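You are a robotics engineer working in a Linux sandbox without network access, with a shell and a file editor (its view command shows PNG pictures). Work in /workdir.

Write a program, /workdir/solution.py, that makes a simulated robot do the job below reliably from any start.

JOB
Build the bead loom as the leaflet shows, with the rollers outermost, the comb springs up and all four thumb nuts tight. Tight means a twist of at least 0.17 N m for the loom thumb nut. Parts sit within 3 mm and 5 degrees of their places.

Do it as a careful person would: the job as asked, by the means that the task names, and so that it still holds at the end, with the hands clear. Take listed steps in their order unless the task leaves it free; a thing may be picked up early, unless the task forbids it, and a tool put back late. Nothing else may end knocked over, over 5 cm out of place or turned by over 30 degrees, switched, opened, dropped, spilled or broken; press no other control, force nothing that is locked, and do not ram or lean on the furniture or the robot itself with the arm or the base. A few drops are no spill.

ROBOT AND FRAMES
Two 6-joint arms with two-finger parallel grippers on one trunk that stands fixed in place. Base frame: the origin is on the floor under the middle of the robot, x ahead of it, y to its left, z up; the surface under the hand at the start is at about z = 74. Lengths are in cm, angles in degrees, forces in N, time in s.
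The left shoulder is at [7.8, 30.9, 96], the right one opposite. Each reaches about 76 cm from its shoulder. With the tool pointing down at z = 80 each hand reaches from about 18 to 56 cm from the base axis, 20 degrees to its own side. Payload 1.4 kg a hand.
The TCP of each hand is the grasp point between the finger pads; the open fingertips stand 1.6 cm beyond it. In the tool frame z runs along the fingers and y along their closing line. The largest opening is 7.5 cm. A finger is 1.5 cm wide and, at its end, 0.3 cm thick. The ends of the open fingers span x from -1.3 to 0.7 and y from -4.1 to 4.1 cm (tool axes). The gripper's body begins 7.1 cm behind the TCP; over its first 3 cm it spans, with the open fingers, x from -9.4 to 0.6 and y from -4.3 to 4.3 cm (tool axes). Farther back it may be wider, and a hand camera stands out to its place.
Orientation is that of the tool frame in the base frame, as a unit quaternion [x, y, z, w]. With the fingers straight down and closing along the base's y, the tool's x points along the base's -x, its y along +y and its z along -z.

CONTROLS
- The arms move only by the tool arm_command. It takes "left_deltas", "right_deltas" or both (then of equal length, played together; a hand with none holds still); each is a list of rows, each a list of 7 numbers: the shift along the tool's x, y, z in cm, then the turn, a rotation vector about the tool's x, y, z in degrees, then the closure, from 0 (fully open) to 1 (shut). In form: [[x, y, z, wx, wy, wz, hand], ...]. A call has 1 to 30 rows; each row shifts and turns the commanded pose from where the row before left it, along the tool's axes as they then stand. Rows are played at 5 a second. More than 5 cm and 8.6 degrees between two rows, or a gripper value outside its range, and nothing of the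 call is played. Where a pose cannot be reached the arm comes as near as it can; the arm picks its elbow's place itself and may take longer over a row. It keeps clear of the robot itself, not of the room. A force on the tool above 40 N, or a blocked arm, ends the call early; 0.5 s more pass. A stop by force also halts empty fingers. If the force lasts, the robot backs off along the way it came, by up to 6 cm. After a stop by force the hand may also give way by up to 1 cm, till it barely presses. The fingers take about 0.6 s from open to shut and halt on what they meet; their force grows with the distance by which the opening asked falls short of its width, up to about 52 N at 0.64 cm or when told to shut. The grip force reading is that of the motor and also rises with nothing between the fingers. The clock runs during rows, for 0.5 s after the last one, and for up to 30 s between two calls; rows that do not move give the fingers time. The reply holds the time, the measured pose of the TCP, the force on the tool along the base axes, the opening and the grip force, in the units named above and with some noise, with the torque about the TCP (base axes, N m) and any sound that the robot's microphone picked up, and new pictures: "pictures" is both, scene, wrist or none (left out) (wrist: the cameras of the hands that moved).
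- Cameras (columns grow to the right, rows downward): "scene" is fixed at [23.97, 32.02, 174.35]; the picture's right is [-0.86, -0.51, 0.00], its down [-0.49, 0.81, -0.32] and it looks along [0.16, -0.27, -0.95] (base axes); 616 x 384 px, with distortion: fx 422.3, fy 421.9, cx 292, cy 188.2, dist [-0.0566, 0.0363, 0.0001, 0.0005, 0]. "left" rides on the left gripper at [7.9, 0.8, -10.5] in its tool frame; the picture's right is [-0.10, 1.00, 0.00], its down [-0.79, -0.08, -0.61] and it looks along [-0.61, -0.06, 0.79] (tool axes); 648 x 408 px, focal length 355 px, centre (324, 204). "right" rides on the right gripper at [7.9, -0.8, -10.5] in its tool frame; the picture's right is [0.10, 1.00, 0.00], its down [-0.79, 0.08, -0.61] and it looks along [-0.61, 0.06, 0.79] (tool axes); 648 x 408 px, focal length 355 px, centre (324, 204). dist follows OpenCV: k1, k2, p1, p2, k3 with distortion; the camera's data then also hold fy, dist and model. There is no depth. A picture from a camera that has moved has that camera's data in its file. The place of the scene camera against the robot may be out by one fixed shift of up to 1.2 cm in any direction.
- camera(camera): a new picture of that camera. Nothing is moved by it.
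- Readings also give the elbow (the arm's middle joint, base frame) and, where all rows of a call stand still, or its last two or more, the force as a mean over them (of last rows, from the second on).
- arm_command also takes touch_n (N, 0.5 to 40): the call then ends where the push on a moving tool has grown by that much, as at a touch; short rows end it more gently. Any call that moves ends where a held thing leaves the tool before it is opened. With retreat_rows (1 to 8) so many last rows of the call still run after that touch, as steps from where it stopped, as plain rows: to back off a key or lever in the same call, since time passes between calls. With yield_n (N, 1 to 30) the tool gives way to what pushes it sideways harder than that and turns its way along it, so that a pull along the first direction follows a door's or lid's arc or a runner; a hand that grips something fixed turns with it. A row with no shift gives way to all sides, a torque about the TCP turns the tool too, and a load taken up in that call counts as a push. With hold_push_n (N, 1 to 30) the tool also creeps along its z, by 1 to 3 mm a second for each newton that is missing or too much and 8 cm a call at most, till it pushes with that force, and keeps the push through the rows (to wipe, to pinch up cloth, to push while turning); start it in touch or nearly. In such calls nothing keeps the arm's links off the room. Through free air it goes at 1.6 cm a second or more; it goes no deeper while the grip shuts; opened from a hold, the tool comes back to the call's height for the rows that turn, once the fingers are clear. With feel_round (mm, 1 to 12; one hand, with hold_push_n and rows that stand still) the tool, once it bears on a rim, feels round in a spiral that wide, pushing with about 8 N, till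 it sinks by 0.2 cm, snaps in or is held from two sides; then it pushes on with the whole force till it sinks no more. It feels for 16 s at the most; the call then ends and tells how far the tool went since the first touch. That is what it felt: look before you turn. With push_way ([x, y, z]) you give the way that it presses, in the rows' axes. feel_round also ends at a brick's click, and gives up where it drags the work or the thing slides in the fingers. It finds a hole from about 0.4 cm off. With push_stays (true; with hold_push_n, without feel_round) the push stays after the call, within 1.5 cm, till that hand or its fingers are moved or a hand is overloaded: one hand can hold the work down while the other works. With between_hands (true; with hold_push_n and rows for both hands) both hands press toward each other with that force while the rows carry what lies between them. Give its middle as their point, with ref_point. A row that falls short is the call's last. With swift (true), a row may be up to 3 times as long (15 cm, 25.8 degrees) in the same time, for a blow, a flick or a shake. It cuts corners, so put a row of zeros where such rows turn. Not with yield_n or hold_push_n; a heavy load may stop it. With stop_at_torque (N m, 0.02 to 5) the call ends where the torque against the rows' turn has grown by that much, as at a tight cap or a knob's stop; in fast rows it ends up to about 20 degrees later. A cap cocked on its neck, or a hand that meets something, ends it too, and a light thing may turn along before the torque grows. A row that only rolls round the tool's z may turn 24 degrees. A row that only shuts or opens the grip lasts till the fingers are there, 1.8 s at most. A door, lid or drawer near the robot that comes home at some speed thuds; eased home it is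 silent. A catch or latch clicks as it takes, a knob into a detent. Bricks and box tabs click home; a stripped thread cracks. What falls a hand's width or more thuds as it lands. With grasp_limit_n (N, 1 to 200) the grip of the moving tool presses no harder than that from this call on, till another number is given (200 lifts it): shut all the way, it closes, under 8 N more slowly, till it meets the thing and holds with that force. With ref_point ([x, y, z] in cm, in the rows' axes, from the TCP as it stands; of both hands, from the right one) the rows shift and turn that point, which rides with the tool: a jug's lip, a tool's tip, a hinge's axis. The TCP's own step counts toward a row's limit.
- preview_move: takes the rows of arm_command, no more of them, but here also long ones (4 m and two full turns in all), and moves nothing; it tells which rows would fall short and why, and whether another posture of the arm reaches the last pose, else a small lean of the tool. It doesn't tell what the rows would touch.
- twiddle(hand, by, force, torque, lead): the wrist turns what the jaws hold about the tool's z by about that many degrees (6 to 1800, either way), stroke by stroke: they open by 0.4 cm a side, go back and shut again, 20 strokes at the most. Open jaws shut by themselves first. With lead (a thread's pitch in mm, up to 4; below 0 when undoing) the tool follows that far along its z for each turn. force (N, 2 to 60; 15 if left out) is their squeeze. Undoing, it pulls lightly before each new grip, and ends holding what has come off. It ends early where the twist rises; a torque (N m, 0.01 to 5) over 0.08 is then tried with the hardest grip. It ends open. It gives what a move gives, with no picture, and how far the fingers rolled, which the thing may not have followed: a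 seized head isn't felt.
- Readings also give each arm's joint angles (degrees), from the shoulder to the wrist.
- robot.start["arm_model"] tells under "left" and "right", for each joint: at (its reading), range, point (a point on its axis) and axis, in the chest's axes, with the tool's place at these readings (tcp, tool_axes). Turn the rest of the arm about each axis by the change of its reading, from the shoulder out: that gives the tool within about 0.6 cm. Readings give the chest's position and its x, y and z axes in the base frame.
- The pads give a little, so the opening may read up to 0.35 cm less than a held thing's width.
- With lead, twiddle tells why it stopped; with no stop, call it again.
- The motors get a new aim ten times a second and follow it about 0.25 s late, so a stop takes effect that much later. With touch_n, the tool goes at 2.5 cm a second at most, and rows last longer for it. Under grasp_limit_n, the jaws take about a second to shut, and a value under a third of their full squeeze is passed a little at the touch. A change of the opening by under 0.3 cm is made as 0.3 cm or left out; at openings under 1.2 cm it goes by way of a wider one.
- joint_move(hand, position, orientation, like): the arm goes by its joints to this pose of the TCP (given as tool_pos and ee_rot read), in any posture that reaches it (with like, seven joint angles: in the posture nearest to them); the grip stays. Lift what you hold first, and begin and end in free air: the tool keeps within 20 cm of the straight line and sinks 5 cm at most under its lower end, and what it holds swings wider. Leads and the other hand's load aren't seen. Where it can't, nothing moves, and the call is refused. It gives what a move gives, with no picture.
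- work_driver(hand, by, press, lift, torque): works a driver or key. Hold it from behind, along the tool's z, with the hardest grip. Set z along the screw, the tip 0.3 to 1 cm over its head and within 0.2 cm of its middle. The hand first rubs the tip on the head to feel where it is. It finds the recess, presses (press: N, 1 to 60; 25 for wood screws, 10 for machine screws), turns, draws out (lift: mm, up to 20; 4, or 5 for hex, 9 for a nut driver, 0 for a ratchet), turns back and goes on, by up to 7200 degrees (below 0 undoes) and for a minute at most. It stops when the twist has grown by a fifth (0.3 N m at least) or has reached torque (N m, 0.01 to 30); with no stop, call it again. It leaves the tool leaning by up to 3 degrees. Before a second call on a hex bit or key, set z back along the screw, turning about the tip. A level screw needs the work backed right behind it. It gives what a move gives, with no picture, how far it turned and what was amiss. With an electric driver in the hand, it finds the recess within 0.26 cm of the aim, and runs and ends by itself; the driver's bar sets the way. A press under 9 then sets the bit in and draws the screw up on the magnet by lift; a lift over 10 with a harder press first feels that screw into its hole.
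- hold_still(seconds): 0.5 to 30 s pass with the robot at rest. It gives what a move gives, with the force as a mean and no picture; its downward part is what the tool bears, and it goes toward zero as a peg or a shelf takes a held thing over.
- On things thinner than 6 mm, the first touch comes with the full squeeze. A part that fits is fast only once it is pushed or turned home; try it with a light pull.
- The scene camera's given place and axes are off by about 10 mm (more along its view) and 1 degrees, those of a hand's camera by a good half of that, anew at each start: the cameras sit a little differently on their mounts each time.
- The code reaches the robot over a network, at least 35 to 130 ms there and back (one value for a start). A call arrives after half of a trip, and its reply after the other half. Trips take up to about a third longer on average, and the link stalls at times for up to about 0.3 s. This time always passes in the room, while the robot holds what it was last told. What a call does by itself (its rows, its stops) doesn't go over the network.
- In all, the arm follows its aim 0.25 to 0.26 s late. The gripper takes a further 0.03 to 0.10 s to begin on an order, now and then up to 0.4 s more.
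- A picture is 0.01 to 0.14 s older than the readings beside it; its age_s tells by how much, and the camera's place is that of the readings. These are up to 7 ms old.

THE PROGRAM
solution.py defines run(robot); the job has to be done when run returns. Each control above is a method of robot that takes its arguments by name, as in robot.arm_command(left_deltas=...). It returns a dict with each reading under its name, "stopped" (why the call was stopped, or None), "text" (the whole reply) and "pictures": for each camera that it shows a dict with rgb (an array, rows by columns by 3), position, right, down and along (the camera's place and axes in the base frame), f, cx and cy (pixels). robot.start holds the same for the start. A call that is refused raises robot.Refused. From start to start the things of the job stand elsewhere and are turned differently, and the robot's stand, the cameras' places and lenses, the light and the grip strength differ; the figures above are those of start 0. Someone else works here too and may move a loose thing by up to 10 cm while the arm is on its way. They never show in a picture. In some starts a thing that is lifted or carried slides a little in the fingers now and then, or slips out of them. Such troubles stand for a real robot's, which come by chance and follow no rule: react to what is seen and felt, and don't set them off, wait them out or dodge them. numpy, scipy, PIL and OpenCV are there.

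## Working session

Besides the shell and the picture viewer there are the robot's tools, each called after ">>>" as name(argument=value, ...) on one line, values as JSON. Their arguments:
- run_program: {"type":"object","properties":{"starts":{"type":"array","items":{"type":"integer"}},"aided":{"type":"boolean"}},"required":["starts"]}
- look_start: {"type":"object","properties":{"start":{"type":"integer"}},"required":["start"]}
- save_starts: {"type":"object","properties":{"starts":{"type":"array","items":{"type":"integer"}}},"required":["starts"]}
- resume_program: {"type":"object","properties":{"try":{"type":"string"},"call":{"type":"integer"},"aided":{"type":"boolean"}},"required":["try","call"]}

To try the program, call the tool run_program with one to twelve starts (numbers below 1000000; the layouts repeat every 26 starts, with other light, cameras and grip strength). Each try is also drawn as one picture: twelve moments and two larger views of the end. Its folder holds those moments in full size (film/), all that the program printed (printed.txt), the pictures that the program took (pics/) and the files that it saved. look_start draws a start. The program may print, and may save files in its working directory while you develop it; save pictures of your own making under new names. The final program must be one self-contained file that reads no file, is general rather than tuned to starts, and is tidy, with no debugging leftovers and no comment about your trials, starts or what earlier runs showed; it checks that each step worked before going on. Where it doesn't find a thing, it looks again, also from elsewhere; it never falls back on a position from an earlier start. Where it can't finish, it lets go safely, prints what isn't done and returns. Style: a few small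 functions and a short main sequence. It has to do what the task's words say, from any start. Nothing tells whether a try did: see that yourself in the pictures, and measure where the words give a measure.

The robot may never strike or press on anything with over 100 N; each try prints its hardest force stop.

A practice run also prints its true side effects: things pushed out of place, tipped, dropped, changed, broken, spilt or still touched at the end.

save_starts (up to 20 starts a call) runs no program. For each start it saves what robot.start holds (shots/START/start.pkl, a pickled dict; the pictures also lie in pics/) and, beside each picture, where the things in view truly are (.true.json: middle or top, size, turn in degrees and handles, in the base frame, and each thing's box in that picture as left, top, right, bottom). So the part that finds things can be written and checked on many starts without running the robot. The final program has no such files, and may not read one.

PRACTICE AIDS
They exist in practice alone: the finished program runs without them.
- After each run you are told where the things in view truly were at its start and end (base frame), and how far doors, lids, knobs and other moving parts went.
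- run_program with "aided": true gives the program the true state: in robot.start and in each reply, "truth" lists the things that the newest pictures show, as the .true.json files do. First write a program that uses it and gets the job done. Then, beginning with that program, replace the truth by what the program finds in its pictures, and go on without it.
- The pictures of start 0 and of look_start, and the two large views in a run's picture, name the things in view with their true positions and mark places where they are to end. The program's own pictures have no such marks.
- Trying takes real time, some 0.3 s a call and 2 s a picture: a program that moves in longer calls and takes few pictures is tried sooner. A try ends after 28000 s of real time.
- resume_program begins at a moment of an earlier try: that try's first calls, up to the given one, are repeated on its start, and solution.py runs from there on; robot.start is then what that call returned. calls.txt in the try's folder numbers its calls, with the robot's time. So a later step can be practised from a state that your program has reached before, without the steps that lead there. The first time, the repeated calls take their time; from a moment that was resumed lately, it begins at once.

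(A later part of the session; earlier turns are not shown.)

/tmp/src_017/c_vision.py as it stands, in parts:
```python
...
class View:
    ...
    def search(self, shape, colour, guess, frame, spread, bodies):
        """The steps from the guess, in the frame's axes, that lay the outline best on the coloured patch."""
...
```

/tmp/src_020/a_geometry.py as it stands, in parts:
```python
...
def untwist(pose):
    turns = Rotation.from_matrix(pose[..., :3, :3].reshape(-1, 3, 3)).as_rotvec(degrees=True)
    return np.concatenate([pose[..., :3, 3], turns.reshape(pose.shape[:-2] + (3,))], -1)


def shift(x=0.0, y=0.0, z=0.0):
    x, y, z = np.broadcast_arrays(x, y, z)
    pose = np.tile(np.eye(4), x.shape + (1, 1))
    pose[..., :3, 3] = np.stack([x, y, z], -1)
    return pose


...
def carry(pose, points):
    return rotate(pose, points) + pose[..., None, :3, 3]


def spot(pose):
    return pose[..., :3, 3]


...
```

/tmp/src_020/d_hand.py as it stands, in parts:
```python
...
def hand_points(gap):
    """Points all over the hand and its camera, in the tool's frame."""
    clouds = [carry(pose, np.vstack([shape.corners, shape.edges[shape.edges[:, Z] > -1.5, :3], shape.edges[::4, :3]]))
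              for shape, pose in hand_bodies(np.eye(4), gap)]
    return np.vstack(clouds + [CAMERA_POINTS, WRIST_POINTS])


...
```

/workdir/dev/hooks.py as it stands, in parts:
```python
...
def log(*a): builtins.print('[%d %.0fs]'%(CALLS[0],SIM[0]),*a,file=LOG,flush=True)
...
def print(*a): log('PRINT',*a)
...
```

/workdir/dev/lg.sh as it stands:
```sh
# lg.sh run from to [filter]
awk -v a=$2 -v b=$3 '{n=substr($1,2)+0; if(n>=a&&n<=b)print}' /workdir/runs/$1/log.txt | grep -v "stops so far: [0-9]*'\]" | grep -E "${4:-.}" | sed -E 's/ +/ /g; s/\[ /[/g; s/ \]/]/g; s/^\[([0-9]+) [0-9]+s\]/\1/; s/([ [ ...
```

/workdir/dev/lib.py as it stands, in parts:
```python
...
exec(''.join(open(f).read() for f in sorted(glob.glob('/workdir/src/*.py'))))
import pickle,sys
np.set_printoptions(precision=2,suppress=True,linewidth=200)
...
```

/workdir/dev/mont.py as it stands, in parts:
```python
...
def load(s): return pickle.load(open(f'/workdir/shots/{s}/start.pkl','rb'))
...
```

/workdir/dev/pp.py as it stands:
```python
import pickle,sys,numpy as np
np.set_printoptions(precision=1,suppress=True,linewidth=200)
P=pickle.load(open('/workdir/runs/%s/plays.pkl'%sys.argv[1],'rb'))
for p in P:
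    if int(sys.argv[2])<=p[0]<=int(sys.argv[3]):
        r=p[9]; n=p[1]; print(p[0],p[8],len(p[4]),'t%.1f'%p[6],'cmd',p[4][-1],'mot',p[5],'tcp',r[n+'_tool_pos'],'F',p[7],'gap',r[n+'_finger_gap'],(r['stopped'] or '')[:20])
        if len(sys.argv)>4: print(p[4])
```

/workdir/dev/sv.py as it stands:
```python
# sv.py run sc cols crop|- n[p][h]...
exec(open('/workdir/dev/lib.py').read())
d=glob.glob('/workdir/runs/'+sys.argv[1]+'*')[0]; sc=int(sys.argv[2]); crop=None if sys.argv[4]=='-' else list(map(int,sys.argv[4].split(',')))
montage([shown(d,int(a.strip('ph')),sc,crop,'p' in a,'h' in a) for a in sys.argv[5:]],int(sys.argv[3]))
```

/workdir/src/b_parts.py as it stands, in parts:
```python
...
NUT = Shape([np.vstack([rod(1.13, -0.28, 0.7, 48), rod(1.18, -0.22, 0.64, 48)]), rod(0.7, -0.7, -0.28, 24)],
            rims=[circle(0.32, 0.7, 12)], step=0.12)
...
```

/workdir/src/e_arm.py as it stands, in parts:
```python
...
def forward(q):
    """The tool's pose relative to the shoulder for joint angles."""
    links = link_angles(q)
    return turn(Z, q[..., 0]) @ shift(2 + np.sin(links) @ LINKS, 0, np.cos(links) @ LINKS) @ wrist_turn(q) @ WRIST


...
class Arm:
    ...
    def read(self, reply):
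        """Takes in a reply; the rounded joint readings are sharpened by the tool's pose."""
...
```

View /workdir/view/a.png

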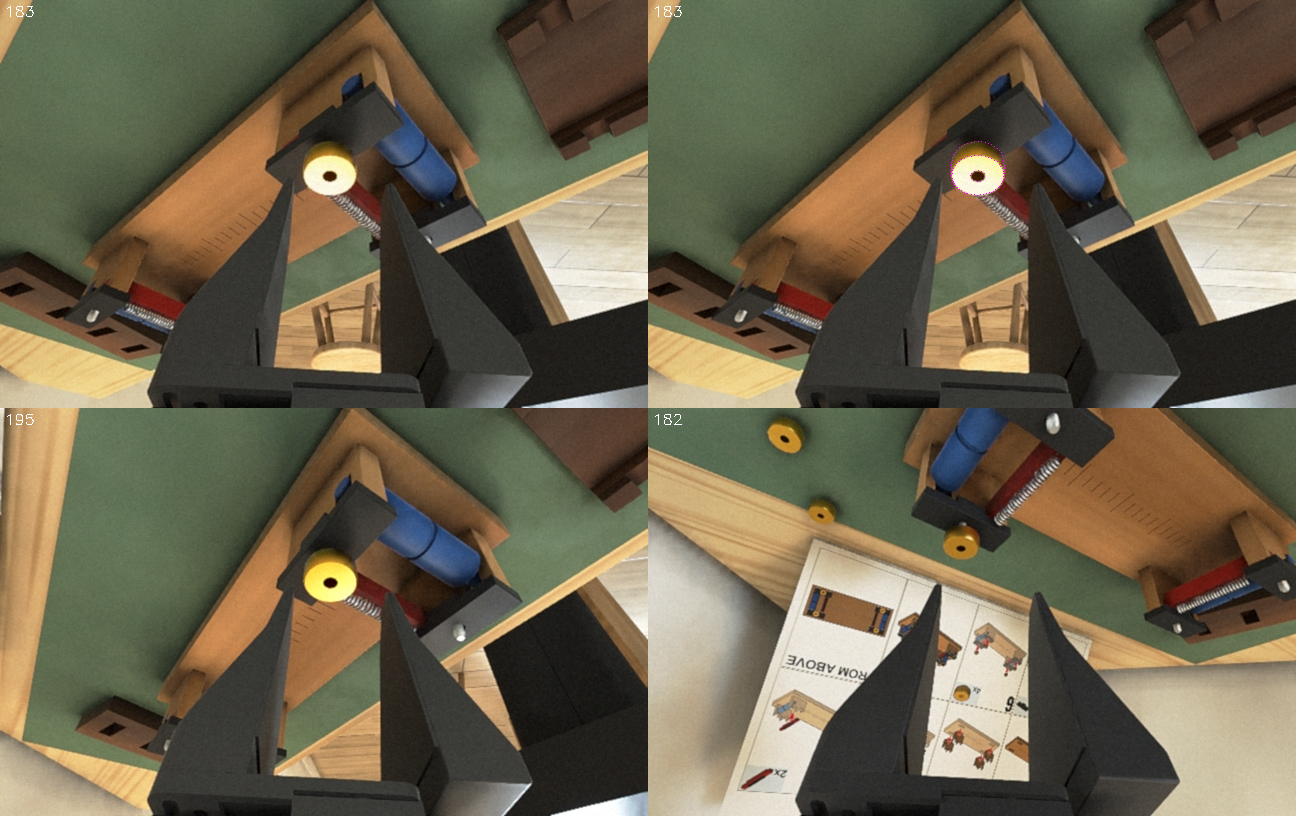

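```bash
cd /workdir && sed -i 's/^import pickle,sys/import pickle,sys,json,time,os/' dev/lib.py && sed -n 131,160p src/c_vision.py; for a in "35 655 660" "33 626 637" "36 638 648" "40 711 720" "32 905 911" "45 1138 1143"; do set -- $a; echo == $1; W=130 bash dev/lg.sh 024_start$1 $2 $3 "CAP n|NUT n|PRINT|LET_GO" | head -7; done
```

```text
    def colour_share(self, shape, colour, pose, bodies):
        points = carry(pose, shape.core)
        points = points[self.shows(points, [*bodies, *((trim, pose) for trim in shape.trim)])]
        return sample(self.blurred(colour, 0.5), self.project(points)).mean() if len(points) else 0.0

    def locate(self, shape, colour, guess, spread, bodies=(), axes=None):
        """Finds a body near a guess. The spread is the doubt in shift and turn, along the axes of a pose or the world's."""
        frame = np.eye(4) if axes is None else axes.copy()
        frame[:3, 3] = carry(guess, shape.centre)[0]
        bodies = [(other, pose) for other, pose in bodies if self.may_hide(other, pose, frame, shape.radius)]
        fit = Fit(self, shape, colour, guess, frame, np.array(spread, float), bodies)
        best = fit.refine(np.zeros(6))
        for _ in range(3):
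            if best.edges < 0.9 or best.colour < 0.8:
                best = max(best, fit.refine(fit.by_colour()), key=lambda match: match.score)
        for _ in range(3):
            if best.seen >= 12 and best.colour > 0.5 and best.closeness < 0.85:
                best = max(best, fit.refine(fit.by_edges(best.step), (2, 2, 2)), key=lambda match: match.score)
        return best

    def locate_within(self, shape, colour, guess, spreads, bodies=(), axes=None):
        """Tries ever wider spreads; a wider one has to give a clearly better match."""
        best = Match(guess)
        for spread in spreads:
            if not (best.good and best.edges > 0.85):
                match = self.locate(shape, colour, guess, spread, bodies, axes)
                best = match if match.score > best.score + 0.06 else best
        return best

== 35
658 v150 CAP n94 e0.94 c0.94 at [61.15 .94 74.47] d [.56 .32 -.11] [-.28 .23 -.41]
660 v151 CAP n93 e0.96 c0.51 at [61.32 1.17 74.58] d [.17 .23 .11] [.14 -. -2.58]
660 v151 CAP n94 e0.96 c0.51 at [61.31 1.16 74.58] d [.16 .23 .11] [.19 .01 -2.56]
660 PRINT cap: the cap is not where it was
== 33
626 v143 CAP n61 e0.85 c0.97 at [48.06 -13.6 81.17] d [.01 -. -.01] [.03 . .02]
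626 LET_GO
630 v144 CAP n66 e0.97 c0.99 at [47.98 -13.55 81.15] d [-. .02 .01] [.02 -.38 -.04]
636 v145 CAP n92 e0.03 c0.00 at [31.76 6.15 74.53] d [.04 .08 -.] [. -. -.15]
636 v145 CAP n77 e0.08 c0.21 at [29.65 6.48 75.] d [-2.07 .41 .47] [-.02 -.2 -1.35]
636 PRINT cap: the cap is not where it was
== 36
639 LET_GO
647 v148 CAP n89 e0.99 c1.00 at [34.16 20.11 74.58] d [-.05 -.19 -.01] [.05 .09 -21.78]
647 PRINT cap: the cap lies otherwise than it seemed
== 40
712 LET_GO
719 v163 CAP n86 e0.93 c1.00 at [36.1 1.61 74.55] d [.03 -.02 .05] [-.05 -.16 19.34]
719 PRINT cap: the cap lies otherwise than it seemed
== 32
910 v200 NUT n74 e0.00 c0.00 at [30.5 -11.69 74.69] d [. . .] [. . .]
910 v200 NUT n74 e0.00 c0.00 at [30.5 -11.69 74.69] d [. . .] [. . .]
910 PRINT thumb nut: the thumb nut is not where it was
== 45
1142 v236 NUT n74 e0.05 c0.00 at [51.28 -31.98 74.7] d [.01 -.15 .01] [.01 -. .]
1142 v236 NUT n74 e0.05 c0.00 at [51.28 -31.96 74.74] d [.01 -.13 .04] [.03 -.02 -.]
1142 PRINT thumb nut: the thumb nut is not where it was
```

```bash
cd /workdir && grep -E "PRINT|TEXT|TROUBLE" runs/024_start29/log.txt | head -6 | cut -c1-260; n=$(grep -E "PRINT" runs/024_start29/log.txt | head -1 | sed -E 's/^\[([0-9]+).*/\1/'); python3 dev/pp.py 024_start29 $((n-4)) $((n+12)) | cut -c1-150
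```

```text
[163 352s] TEXT arm_command None ["left hand out of reach, approached as far as the arm can: row 22 (row 22: the arm would meet the robot's body; short by 0.1 cm and 4.0 degrees)"]
[491 935s] TEXT arm_command None ["left hand out of reach, approached as far as the arm can: row 20 (row 20: the arm would meet the robot's body; short by 0.2 cm and 5.0 degrees)"]
[492 936s] TROUBLE in put the arm falls short
[492 936s] PRINT cap: the arm falls short
[562 1059s] TEXT arm_command None ["left hand out of reach, approached as far as the arm can: row 20 (row 20: the arm would meet the robot's body; short by 0.2 cm and 5.0 degrees)"]
[563 1060s] TROUBLE in put the arm falls short
488 rest 2 t926.1 cmd [ -6.4   8.  133.5  35.7   2.5  96. ] mot [ -6.4   8.2 133.6  36.3   1.8  95.5] tcp [32.24, 23.2, 82.43] F [-1.1, 0.6, 3.5] gap 
489 set_gap 4 t928.4 cmd [ -6.2   7.8 133.4  35.8   2.3  95.9] mot [ -6.3   8.2 133.6  36.3   1.8  95.5] tcp [32.27, 23.21, 82.45] F [-1.1, 0.4, -1.2]
490 follow 9 t930.8 cmd [ -6.5   2.5 128.9  45.1   1.7  95.4] mot [ -6.4   3.8 130.3  43.9   1.7  95.4] tcp [32.21, 23.15, 85.5] F [1.1, -0.1, -0.9] g
492 follow 24 t936.2 cmd [-17.5 -31.5 140.8  44.9   1.9   1.4] mot [-16.8 -28.5 139.6  46.3   2.2   9.9] tcp [24.78, 24.21, 92.12] F [0.4, 0.3, -0.6] 
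494 set_gap 4 t938.3 cmd [-16.7 -28.9 139.4  45.7   2.8  10.4] mot [-16.6 -28.5 139.6  46.3   2.2   9.9] tcp [24.82, 24.27, 92.12] F [0.3, 0.3, -0.5] 
495 follow 4 t939.7 cmd [-16.7 -28.9 139.4  46.3   2.1   9.8] mot [-16.6 -28.5 139.6  46.3   2.1   9.9] tcp [24.8, 24.25, 92.13] F [0.3, -0.6, -0.2] g
496 follow 13 t942.9 cmd [-35.4 -19.2 124.7  55.6   1.9   2.5] mot [-35.2 -18.9 124.8  56.7   1.8   2.5] tcp [23.92, 17.8, 95.8] F [0.4, -1.0, 0.9] ga
497 rest 2 t943.9 cmd [-34.9 -19.3 124.6  56.1   2.4   3. ] mot [-35.1 -18.9 124.8  56.6   2.    2.5] tcp [23.96, 17.83, 95.82] F [0.5, -0.2, 0.3] gap
498 set_gap 4 t945.7 cmd [-35.1 -19.3 124.6  56.1   2.5   2.9] mot [-35.1 -18.9 124.7  56.6   2.    2.5] tcp [23.97, 17.82, 95.82] F [0.0, -0.1, 0.4] 
499 follow 24 t951.1 cmd [-12.6   4.1 128.   47.6   8.8 102. ] mot [-12.1   3.2 127.2  48.8   8.7 101.2] tcp [32.23, 22.56, 86.57] F [-0.1, 0.3, 0.7] 
500 rest 2 t952.1 cmd [-11.8   2.8 126.9  48.3   9.3 101.6] mot [-12.    3.2 127.1  48.9   8.8 101.2] tcp [32.27, 22.66, 86.6] F [1.1, 0.3, 0.3] gap 3
501 follow 8 t954.4 cmd [-11.2   6.6 130.9  42.    8.7  99.9] mot [-11.6   5.6 130.2  43.    8.7 100.8] tcp [32.37, 22.79, 84.42] F [-0.1, -0.9, 1.5] 
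502 rest 2 t955.3 cmd [-11.6   5.2 130.   42.5   9.3 101.4] mot [-11.8   5.5 130.2  43.1   8.8 101. ] tcp [32.38, 22.74, 84.47] F [0.3, -1.3, -0.6] ga
503 pulse 2 t956.4 cmd [-11.6   5.7 130.   42.2   9.4 101.4] mot [-11.5   6.3 130.2  42.6   8.8 100.9] tcp [32.43, 22.88, 84.14] F [0.7, -0.2, -0.6] g
504 follow 8 t958.6 cmd [-12.3   9.1 133.   37.5   8.7 100.8] mot [-11.9   8.2 132.2  38.7   8.7 100.9] tcp [32.26, 22.67, 82.61] F [-0.3, -0.3, 0.6] 
```

```bash
cd /workdir && cat > dev/sl.py <<'E'
exec(open('/workdir/dev/lib.py').read())
import re
# change of the load's pose in the hand between the picture after taking and the next one
for d in sorted(sum([glob.glob('/workdir/runs/%s_*'%r) for r in sys.argv[1:]],[])):
    M=pickle.load(open(d+'/matches.pkl','rb')); L=open(d+'/log.txt').read().split('\n'); out=[]
    for i,l in enumerate(L):
        if 'taken F' not in l: continue
        m=re.search(r'v(\d+) (\w+) n',L[i-1]) or re.search(r'v(\d+) (\w+) n',L[i-2]); n,name=int(m[1]),m[2]
        def held(n):
            c=[x for x in M if x[0]==n and x[1]==name]
            if not c: return None
            b=max(c,key=lambda x:x[5]); return inv(pickle.load(open('%s/v%03d.pkl'%(d,n),'rb'))['tool'])@b[3],b[5]
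        a,b=held(n),held(n+1)
        if a and b:
            s=spot(b[0])-spot(a[0]); r=untwist(b[0]@inv(a[0]))[3:]
            if norm(s)>.2 or norm(r)>3: out.append('%s%s %s %s e%.2f>%.2f'%(name,l.split()[0],s,r.round(),a[1],b[1]))
    print(d[-11:],*out,sep='\n   ')
E
python3 dev/sl.py 024
```

```text
024_start27
   CHEEK[139 [-0.24  0.02  0.15] [-0. -5.  1.] e0.87>0.83
   COMB[416 [-0.14 -0.    0.26] [ 1. -4. -0.] e0.85>0.94
   NUT[921 [ 0.26 -0.   -0.34] [-0.  3.  0.] e0.88>0.93
024_start29
024_start30
   CHEEK[113 [-0.24  0.03  0.25] [ 0. -0.  0.] e0.91>0.86
024_start32
024_start33
   COMB[422 [ 0.08  0.04 -0.23] [-0.  1.  0.] e0.86>0.89
024_start35
024_start36
   CHEEK[121 [-0.17  0.01  0.12] [-0. -1.  0.] e0.83>0.67
024_start38
   CHEEK[119 [-0.2  -0.    0.16] [ 0. -1.  0.] e0.84>0.76
   CHEEK[161 [-0.37 -0.    0.22] [-0. -5.  0.] e0.85>0.80
   CHEEK[234 [-0.39  0.03  0.35] [-0. -1.  0.] e0.85>0.78
024_start40
   CHEEK[110 [-0.16  0.02  0.17] [-0. -1. -0.] e0.83>0.79
   ROLLER[332 [ 0.18 -0.01 -0.33] [0. 3. 0.] e0.88>0.84
   COMB[449 [-0.09  0.    0.2 ] [ 0. -1.  0.] e0.90>0.93
   CAP[704 [-0.13 -0.02  0.17] [ 0. -0. -0.] e0.40>0.34
024_start41
   CHEEK[215 [-0.19  0.03  0.1 ] [-0. -4.  0.] e0.85>0.72
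   ROLLER[299 [-0.11 -0.01  0.21] [ 0. -2.  0.] e0.95>0.78
   NUT[736 [ 0.18  0.01 -0.25] [ 0.  1. -0.] e0.93>0.93
024_start42
   NUT[781 [ 0.23  0.03 -0.25] [-0.  3. -0.] e0.89>0.98
024_start45
```

```bash
cd /workdir && cat > dev/nh.py <<'E'
exec(open('/workdir/dev/lib.py').read())
import re
rows=[]
for d in sorted(sum([glob.glob('/workdir/runs/%s_*'%r) for r in sys.argv[1:]],[])):
    M=pickle.load(open(d+'/matches.pkl','rb')); L=open(d+'/log.txt').read().split('\n'); P={p[0]:p for p in pickle.load(open(d+'/plays.pkl','rb'))}
    for i,l in enumerate(L):
        if 'taken F' not in l: continue
        m=re.search(r'v(\d+) (\w+) n',L[i-1]) or re.search(r'v(\d+) (\w+) n',L[i-2]); n,name=int(m[1]),m[2]
        if name!='NUT': continue
        c=[x for x in M if x[0]==n and x[1]==name]; b=max(c,key=lambda x:x[5]); v=pickle.load(open('%s/v%03d.pkl'%(d,n),'rb')); h=inv(v['tool'])@b[3]
        call=int(l[1:].split()[0]); drop=any('held thing' in x for x in L[i:i+8]); r=P[call][9]; nm=P[call][1]
        rows.append((drop,*spot(h),h[0,2],h[1,2],r[nm+'_grasp_force'],v['gap']))
        if drop: print(d[-11:],call,np.array(rows[-1][1:]),'e%.2f'%b[5],[(P[k][8],P[k][6],P[k][9][nm+'_tool_pos'],P[k][9][nm+'_finger_gap']) for k in range(call,call+3) if k in P][1:])
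R=np.array(rows); print(len(R)); print(np.percentile(R[:,1:],[0,10,50,90,100],axis=0))
E
python3 dev/nh.py 020 021 022 023 024; W=140 bash dev/lg.sh 024_start30 1262 1300 "TEXT|patch NUT|plan " | head
```

```text
024_start27 756 [ 0.03 -0.    1.32 -0.13  0.01 53.1   2.24] e0.91 [('follow', 1409.9, [53.66, -37.95, 88.61], 0.0)]
024_start30 1262 [-0.07 -0.    1.76 -0.5   0.01 51.8   2.21] e0.91 [('follow', 2354.2, [65.43, -30.79, 84.29], 0.0)]
73
[[-0.34 -0.04  1.07 -0.71 -0.04 49.4   2.2 ]
 [-0.18 -0.01  1.13 -0.5  -0.01 49.8   2.22]
 [-0.05  0.    1.41 -0.13  0.   51.9   2.26]
 [ 0.07  0.01  1.67  0.    0.01 56.38  2.28]
 [ 0.56  0.02  2.16  0.51  0.03 59.2   2.29]]
1263 TEXT arm_command stopped in row 5 (right hand): the held thing left the tool; the commanded pose is now the measured one ['stopped in r
1270 v251 patch NUT 502 n76 e0.71 c0.99 [65.11 -32.08 74.7 .01 -.01 -98.64]
1270 plan thumb nut right seat None cost 5.5 w 2.4 pick [64.31 -32.1 76.08] [.5 .01 -.87] put z [.47 -.18 -.87]
1298 plan thumb nut left seat 3 cost .5 w 2.4 pick [39.67 8.61 76.02] [-.02 -.12 -.99] put z [.02 .13 -.99]
```

```bash
cd /workdir && cat > dev/tw.py <<'E'
import glob,sys,re
for d in sorted(glob.glob('/workdir/runs/%s_*'%sys.argv[1])):
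    seq=[]
    for l in open(d+'/log.txt'):
        if 'TIGHTEN' in l: seq=[]
        m=re.search(r'SCREW stop (\S+) of (\d+) went \[(.*?)\] T \[(.*?)\].*gap (\S+)',l)
        if m:
            t=float(m[4].split()[2]); w=m[3].split(); big=int(m[2])>20
            seq.append(('%s%02d%s'%('' if big else '+',round(t*100),'!' if m[1]=='nan' else '')+('LOST' if float(m[5])<1 else ''),big))
        m=re.search(r' NUT \[(.*?)\] truth',l)
        if m: h=m[1].split()[2]
        if 'CHECKPOINT tight' in l:
            n=sum(b for s,b in seq); first=[i for i,(s,b) in enumerate(seq) if not b][0]
            print(d[-2:],n,' '.join(s for s,b in seq[max(0,first-3):]),'h',h)
E
python3 dev/tw.py 024
```

```text
27 10 07 05 17 +14 +20 +23 +21 +27 +36 +35 h 0.11
27 11 04 10 06! +28 +33 +34 h 0.05
27 11 06 14 -3!LOST +17 +35 +32 h -0.03
30 14 03 06 17 +21 +24 +23 +24 +35 +39 h 0.08
30 18 05 03 04! +24 +25 +29 +26 +38 +34 h -0.
30 11 07 11 -3! +21 +38 +36 h 0.06
30 11 00 13 05! +23 +33 +37 h 0.05
32 13 05 04 06! +23 +28 +33 +31 +34 h 0.07
32 11 05 11 -4! +20 +25 +29 +32 +35 h 0.07
32 11 04 15 -8! +17 +37 +34 h 0.05
32 11 06 10 04! +18 +34 +32 h 0.08
33 11 05 03 03! +19 +19 +22 +28 +27 +36 +37 h 0.07
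33 10 05 07 17 +19 +21 +23 +30 +30 +33 +39 h 0.05
33 11 04 15 04!LOST +24 +37 +37 h 0.02
33 11 02 11 05! +23 +36 +34 h 0.01
35 14 06 09 17 +17 +18 +21 +28 +28 +36 +38 h 0.02
35 10 07 03 21 +19 +22 +27 +31 +33 h 0.08
35 10 04 05 00! +19 +21 +27 +28 +31 +35 h 0.09
35 11 02 12 23 +29 +36 +36 h 0.08
36 18 06 08 08! +25 +35 +39 h 0.09
36 11 04 12 08! +26 +36 +39 h 0.09
36 11 04 09 -3! +10 +32 +41 h 0.02
36 10 05 06 16 +12 +16 +15 +20 +24 +31 +35 h -0.01
38 11 04 07 -5! +12 +17 +19 +20 +21 +31 +35 h 0.06
38 10 03 05 18 +15 +12 +20 +28 +31 +38 h 0.11
38 10 05 05 -4! +17 +19 +22 +27 +32 +34 h 0.06
38 11 00 12 03! +22 +34 +37 h 0.06
40 15 04 11 02! +19 +32 +33 h 0.05
40 11 05 10 23 +34 +33 +28 h 0.02
40 11 04 13 19 +25 +39 +35 h 0.08
40 11 02 14 03! +19 +25 +30 +31 +37 h 0.08
41 11 07 11 00!LOST +23 +36 +34 h 0.01
41 15 06 11 16! +30 +34 +37 h 0.09
41 11 05 15 03! +19 +28 +34 +34 h 0.06
41 10 05 04 19 +18 +20 +27 +30 +36 +34 h 0.05
42 11 01 08 05! +24 +28 +33 +34 h 0.03
42 11 05 14 07! +20 +29 +34 +36 h 0.1
42 11 04 14 04!LOST +22 +28 +32 +34 h 0.1
42 11 07 09 18 +24 +28 +34 +36 h 0.17
45 16 02 05 01! +05 +04 +03 04 -4! +27 +30 +34 +36 h 0.12
45 11 03 09 01! +24 +31 +37 +38 h 0.01
45 10 01 03 18 +19 +19 +27 +26 +34 +37 h -0.01
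45 11 09 07 00!LOST +25 +44 +45 h 0.13
```

```bash
cd /workdir && W=170 bash dev/lg.sh 024_start45 455 560 "plan |PRINT|COMB n|taken F|CHECKPOINT put|patch COMB" | awk 'NR<6 || /plan|PRINT|patch|taken/' | head -24; python3 dev/pp.py 024_start45 521 525 | cut -c1-170;  W=170 bash dev/lg.sh 024_start45 0 90 "comb bar None|base \["
```

```text
459 v103 COMB n112 e0.71 c1.00 at [46.72 1.53 80.47] d [-.01 .01 -.01] [. -.02 .05]
459 v103 COMB n111 e0.80 c1.00 at [46.65 1.53 80.47] d [-.08 .02 -.] [.01 -.02 .14]
459 v103 COMB n112 e0.88 c1.00 at [46.8 1.53 80.54] d [.07 .01 .07] [.15 -3.25 .05]
463 v104 COMB n96 e0.61 c1.00 at [46.71 1.53 80.6] d [.01 .02 .41] [.54 -.7 1.13]
463 v104 COMB n93 e0.66 c1.00 at [46.92 1.58 80.53] d [.22 .08 .34] [1.77 -2.92 .78]
467 PRINT comb bar: the comb bar does not sit right
472 plan comb bar left seat 1 cost .4 w 1.2 pick [46.62 1.49 82.08] [.18 -.03 -.98] put z [.13 . -.99]
486 taken F [1.6 -.4 -.2] gap 1.12 lag [.03 -.4 -.22 -.6 .57 .47]
520 plan comb bar right seat 0 cost 9.9 w 1.2 pick [66.49 -20.47 76.04] [.41 .28 -.87] put z [.39 -.31 -.87]
524 PRINT comb bar: stopped in row 27 (right hand): the force on the tool passed its limit at 40 N (the readings are from after the stop); the commanded pose is now the m
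529 plan comb bar right seat 0 cost 10.2 w 1.2 pick [66.49 -20.47 76.04] [.41 .28 -.87] put z [.39 -.31 -.87]
532 PRINT comb bar: the way is out of reach
537 plan comb bar right seat None cost 13.1 w 1.2 pick [68.04 -18.6 75.58] [.5 .36 -.79] put z [.39 .48 -.79]
554 taken F [-1.4 . -.2] gap 1.08 lag [.08 -.33 -.34 -.54 .54 .5]
521 follow 16 t885.7 cmd [25.  -2.4 95.8 74.8 -0.   0. ] mot [24.9 -2.4 96.3 75.8  0.   0.1] tcp [29.3, 40.84, 102.26] F [0.9, 0.6, -0.1] gap 2.6 
522 set_gap 4 t887.3 cmd [-24.6  -2.5  95.5  75.7   0.4   0.3] mot [-24.8  -2.2  95.5  75.8  -0.1  -0.1] tcp [29.65, -40.9, 102.54] F [-0.1, 0.7, -0.9] gap 5.39 
524 follow 26 t894.0 cmd [ 7.9 73.4 33.8 40.8 14.9 19. ] mot [ 8.1 71.3 32.6 41.5 14.9 18.9] tcp [67.29, -18.37, 82.37] F [-2.7, 0.0, -1.0] gap 5.39 
71 base [46.52 12.05 74. . . 1.68] rack [47.07 42.47 74.06 .01 .02 -83.93] tray [42.15 -20.24 74. -. . 1.94]
71 comb bar None [66.47 -21.85 75.15] [-.02 -.04 -106.01]
71 comb bar None [35.44 -31.97 75.15] [.1 .01 -89.1]
```

```bash
cd /workdir && W=170 bash dev/lg.sh 024_start45 520 556 "v1[0-9][0-9] COMB" | head; python3 dev/pp.py 024_start45 524 524 v | tail -7; ls runs/024_start45/film; n=$(W=170 bash dev/lg.sh 024_start45 529 533 "v1[0-9][0-9] COMB" | head -1 | awk '{print substr($2,2)}'); python3 dev/sv.py 024_start45 1 2 - $n $((n+2))
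```

```text
520 v120 COMB n125 e0.85 c0.96 at [46.17 22.55 80.15] d [-. .01 -.] [.29 .44 -.05]
520 v120 COMB n123 e0.85 c0.96 at [46.21 22.55 80.11] d [.03 .01 -.03] [.71 .45 -.16]
532 v122 COMB n138 e0.54 c1.00 at [67.14 -22.26 74.55] d [.68 -.42 -.05] [-.12 -.11 -.38]
532 v122 COMB n138 e0.76 c1.00 at [67.5 -22.19 74.18] d [1.03 -.34 -.41] [.83 .41 .67]
540 v124 COMB n115 e0.74 c1.00 at [66.81 -22.42 74.18] d [-.69 -.23 -.] [-.03 -.06 .24]
540 v124 COMB n114 e0.74 c1.00 at [66.79 -22.42 74.2] d [-.7 -.23 .01] [-.16 -.31 .14]
542 v125 COMB n120 e0.61 c1.00 at [66.65 -22.36 74.18] d [-.16 .06 -.] [.05 . -.09]
542 v125 COMB n101 e0.75 c1.00 at [66.9 -22.1 74.02] d [.09 .32 -.16] [-.14 1.18 -.53]
554 v126 COMB n133 e0.68 c0.86 at [64. -20.93 76.21] d [-.11 -.01 .09] [-.11 .17 -.59]
554 v126 COMB n134 e0.71 c0.85 at [63.99 -20.94 76.22] d [-.12 -.03 .1] [-.33 .8 -.56]
 [  5.   54.7  44.3  52.7  14.4  17.8]
 [  6.3  60.3  37.7  49.8  15.1  18.6]
 [  7.5  64.1  31.8  47.2  15.6  19.3]
 [  8.4  67.4  26.8  45.   16.   19.8]
 [  8.4  73.4  31.4  40.8  16.   19.8]
 [  8.4  73.4  31.4  40.8  16.   19.8]
 [  7.9  73.4  33.8  40.8  14.9  19. ]]
00_0s.png
01_77s.png
02_136s.png
03_288s.png
04_558s.png
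05_767s.png
06_1058s.png
07_1308s.png
08_1786s.png
09_2435s.png
10_2702s.png
11_2996s.png
```

View /workdir/view/a.png

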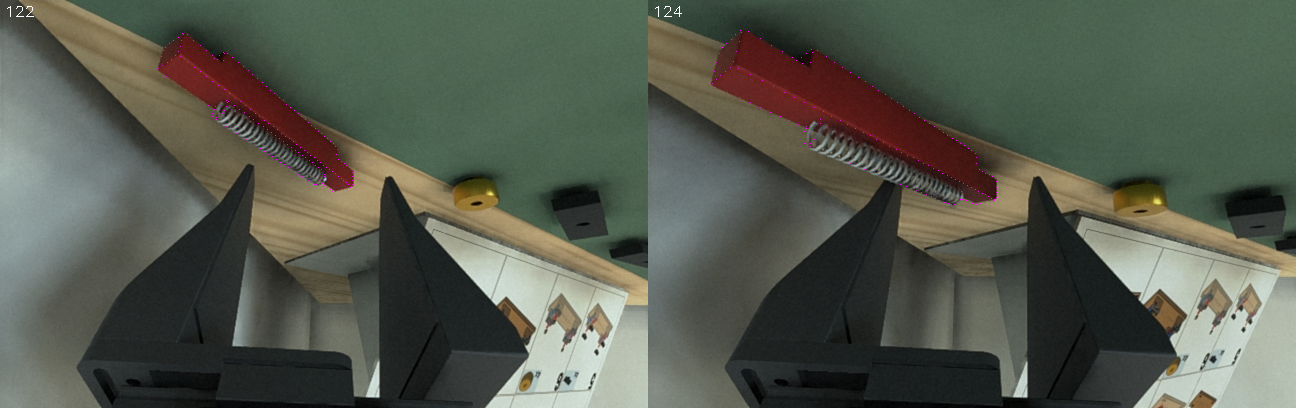

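```bash
cd /workdir && for a in "35 636 650" "38 693 704" "45 695 710"; do set -- $a; echo == $1; W=130 bash dev/lg.sh 024_start$1 $2 $3 "CAP n|settle" ; python3 dev/pp.py 024_start$1 $(($3-9)) $3 | sed -E 's/ t[0-9.]+ cmd \[[^]]*\]//; s/ +/ /g' | cut -c1-120; done
```

```text
== 35
636 v147 CAP n94 e0.91 c0.98 at [60.81 -14.28 74.45] d [.2 -.03 -.13] [. -.01 .25]
638 v148 CAP n94 e0.91 c1.00 at [60.95 -14.26 74.45] d [.13 .02 .] [-.05 -.12 -.19]
641 settle in 3 miss [-.42 -.09 -.81 -.01 .39 .05]
650 settle in 7 miss [-2.74 -1.36 -3.86 -.62 1.06 -.06]
641 pulse 2 mot [ 16. 66.7 47.5 38.3 -2.2 -10.8] tcp [62.04, -13.71, 78.6] F [2.0, 0.3, -0.6] gap 7.5 
642 sink 4 mot [ 16. 67.3 47.8 37.9 -2.2 -10.9] tcp [61.84, -13.74, 77.86] F [0.0, 0.7, 0.2] gap 7.5 
643 follow 6 mot [ 15.7 67.6 49.5 36. -1.9 -10.9] tcp [61.72, -14.09, 76.81] F [-0.8, 1.0, 1.0] gap 7.5 
644 pulse 2 mot [ 16. 66.7 50.2 35. -1.6 -10.9] tcp [61.97, -13.59, 77.43] F [0.3, -0.1, 0.2] gap 7.5 
645 pulse 2 mot [ 15.9 66.7 50.3 35. -1.7 -10.9] tcp [61.95, -13.76, 77.42] F [-1.4, 0.0, 0.8] gap 7.5 
646 pulse 2 mot [ 15.8 66.8 50. 35.2 -1.6 -10.8] tcp [62.02, -13.81, 77.42] F [3.4, 1.2, 0.0] gap 7.5 
647 pulse 2 mot [ 15.8 66.7 50.6 34.9 -1.3 -10.8] tcp [61.83, -13.75, 77.26] F [-1.5, -0.2, 0.3] gap 7.5 
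648 pulse 2 mot [ 15.9 66.7 50.4 34.8 -1.5 -10.9] tcp [61.93, -13.65, 77.33] F [1.1, 0.6, -0.4] gap 7.5 
649 pulse 2 mot [ 15.9 67.2 50.7 35. -2.7 -10.8] tcp [61.66, -14.07, 76.67] F [-2.7, -0.9, -0.2] gap 7.5 
650 pulse 2 mot [ 15.9 66.8 49.8 34.4 -1.6 -10.9] tcp [62.39, -13.57, 77.67] F [-3.2, -0.8, -0.4] gap 7.5 
== 38
693 v160 CAP n90 e0.94 c0.96 at [61.72 -20.44 74.6] d [.46 .03 .02] [-.05 .04 1.78]
695 v161 CAP n92 e0.95 c0.95 at [61.81 -20.56 74.6] d [.08 -.12 -.01] [-.05 -.01 -.03]
696 settle in 1 miss [.58 .81 .34 -. .1 .15]
704 settle in 7 miss [-1.01 -.07 -2.79 -.19 1.05 .04]
695 rest 2 mot [ 4.6 73.3 33.4 56.3 18.8 50.6] tcp [62.5, -23.3, 78.26] F [2.9, 0.3, 0.1] gap 3.74 
696 pulse 2 mot [ 4.6 73.5 33.8 55.8 18.8 50.8] tcp [62.52, -23.32, 77.98] F [1.2, -0.7, -0.1] gap 3.74 
697 follow 7 mot [ 4.8 73.8 35.3 53.5 18.7 50.8] tcp [62.69, -23.09, 77.05] F [-2.7, -0.6, 0.3] gap 3.74 
698 pulse 2 mot [ 4.8 74.9 34.7 53. 18.6 50.7] tcp [62.76, -23.16, 76.32] F [5.2, -0.2, 1.8] gap 3.74 
699 pulse 2 mot [ 4.7 73.1 36.9 52.8 18.7 50.7] tcp [62.47, -23.23, 76.93] F [-3.4, -1.2, -0.3] gap 3.74 
700 pulse 2 mot [ 4.7 73.6 37.3 52.2 18.8 50.8] tcp [62.37, -23.27, 76.29] F [4.7, 0.9, 1.7] gap 3.74 
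701 pulse 2 mot [ 4.6 73.4 37.8 51.8 19.3 50.9] tcp [62.38, -23.17, 76.3] F [-2.2, -0.1, -0.7] gap 3.74 
702 pulse 2 mot [ 4.7 72.6 39.4 50.8 19.3 50.8] tcp [62.28, -23.08, 76.33] F [5.1, 0.5, 2.6] gap 3.74 
703 pulse 2 mot [ 4.8 72.3 39.2 50.4 18.5 50.8] tcp [62.66, -23.22, 76.69] F [0.0, -0.4, -0.9] gap 3.74 
704 pulse 2 mot [ 4.7 72.4 38.6 50.6 18.9 50.8] tcp [62.84, -23.12, 76.96] F [-0.1, -0.4, -0.7] gap 3.74 
== 45
696 v159 CAP n81 e0.88 c1.00 at [62.04 11.77 74.64] d [.37 .02 .03] [-.01 .01 -.01]
702 settle in 6 miss [-1.37 .13 -3.67 .09 1.37 -.06]
710 settle in 7 miss [2.41 -.27 -6.06 .79 .56 .11]
701 pulse 2 mot [ -5.1 77.5 34.5 58.2 -24.3 108.4] tcp [62.45, 14.23, 77.76] F [0.7, -0.9, -0.8] gap 3.75 
702 pulse 2 mot [ -5.2 76.5 33.3 57.7 -24.3 108.1] tcp [63.43, 14.13, 79.48] F [0.0, 0.2, 0.3] gap 3.75 
703 follow 10 mot [ -5.2 80.6 28.9 60.4 -24.3 107.8] tcp [62.9, 14.08, 77.53] F [-1.3, 0.7, 1.3] gap 3.75 
704 pulse 2 mot [ -5.1 79.8 28.9 59.5 -24.4 107.9] tcp [63.48, 14.11, 78.36] F [-5.2, 0.3, 0.8] gap 3.75 
705 pulse 2 mot [ -5.1 80.2 30.4 60.1 -24.5 108.1] tcp [62.55, 14.16, 77.17] F [-2.4, -1.1, -0.7] gap 3.75 
706 pulse 2 mot [ -5.1 80.6 29.6 59.1 -24.2 108.1] tcp [63.16, 14.22, 77.24] F [-1.1, -0.5, -0.2] gap 3.75 
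707 pulse 2 mot [ -5. 80.6 30.3 59.7 -24.6 108. ] tcp [62.62, 14.23, 76.85] F [-0.8, -0.3, 1.3] gap 3.72 
708 pulse 2 mot [ -5. 80.4 29.9 58.6 -25.3 108.1] tcp [63.22, 14.05, 77.52] F [4.8, -0.6, 2.0] gap 3.75 
709 pulse 2 mot [ -4.9 78.3 31.7 57.6 -25.6 108.1] tcp [63.53, 14.05, 78.79] F [-5.5, 0.9, 0.5] gap 3.75 
710 pulse 2 mot [ -4.9 78.5 32.7 58.4 -25.6 107.7] tcp [62.78, 14.16, 77.99] F [-3.4, 0.6, 0.6] gap 3.75 
```

```bash
cd /workdir && cat > dev/bd.py <<'E'
exec(open('/workdir/dev/lib.py').read())
import re
ok=[]
for d in sorted(sum([glob.glob('/workdir/runs/%s_*'%r) for r in sys.argv[1:]],[])):
    P=pickle.load(open(d+'/plays.pkl','rb')); bad={int(l[1:].split()[0]):l for l in open(d+'/log.txt') if 'out of reach, appr' in l}; seen=set()
    for p in P:
        if p[8]!='follow': continue
        s=1 if p[1]=='left' else -1; T=shift(6,30*s,96)@forward(p[4]); pts=carry(T,hand_points(4)); m=np.where((pts[...,2]<104)&(pts[...,2]>88),pts[...,0],99).min(1)
        l=bad.get(p[0]-1) or bad.get(p[0])
        if l:
            key=tuple(p[4][-1].round(-1)); 
            if key not in seen: seen.add(key); print(d[-11:],p[0],len(p[4]),'minx %.1f at row %d'%(m.min(),m.argmin()),p[4][m.argmin()].round(),re.search(r'\(row.*?\)',l)[0][:90])
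        else: ok.append(m.min())
print(np.sort(ok)[:30])
E
python3 dev/bd.py 024
```

```text
024_start29 164 25 minx 11.3 at row 24 [-18. -19. 145.  35.   3.   2.] (row 22: the arm would meet the robot's body; short by 0.1 cm and 4.0 degrees)
024_start29 492 24 minx 9.7 at row 20 [-18. -32. 142.  45.   3.   1.] (row 20: the arm would meet the robot's body; short by 0.2 cm and 5.0 degrees)
[ 9.8   9.84  9.84  9.86  9.87  9.88  9.9   9.91  9.92  9.94  9.95  9.95  9.98 10.1  10.1  10.12 10.12 10.17 10.17 10.2  10.21 10.21 10.23 10.23 10.27 10.27 10.45 11.07 11.09 11.09]
```

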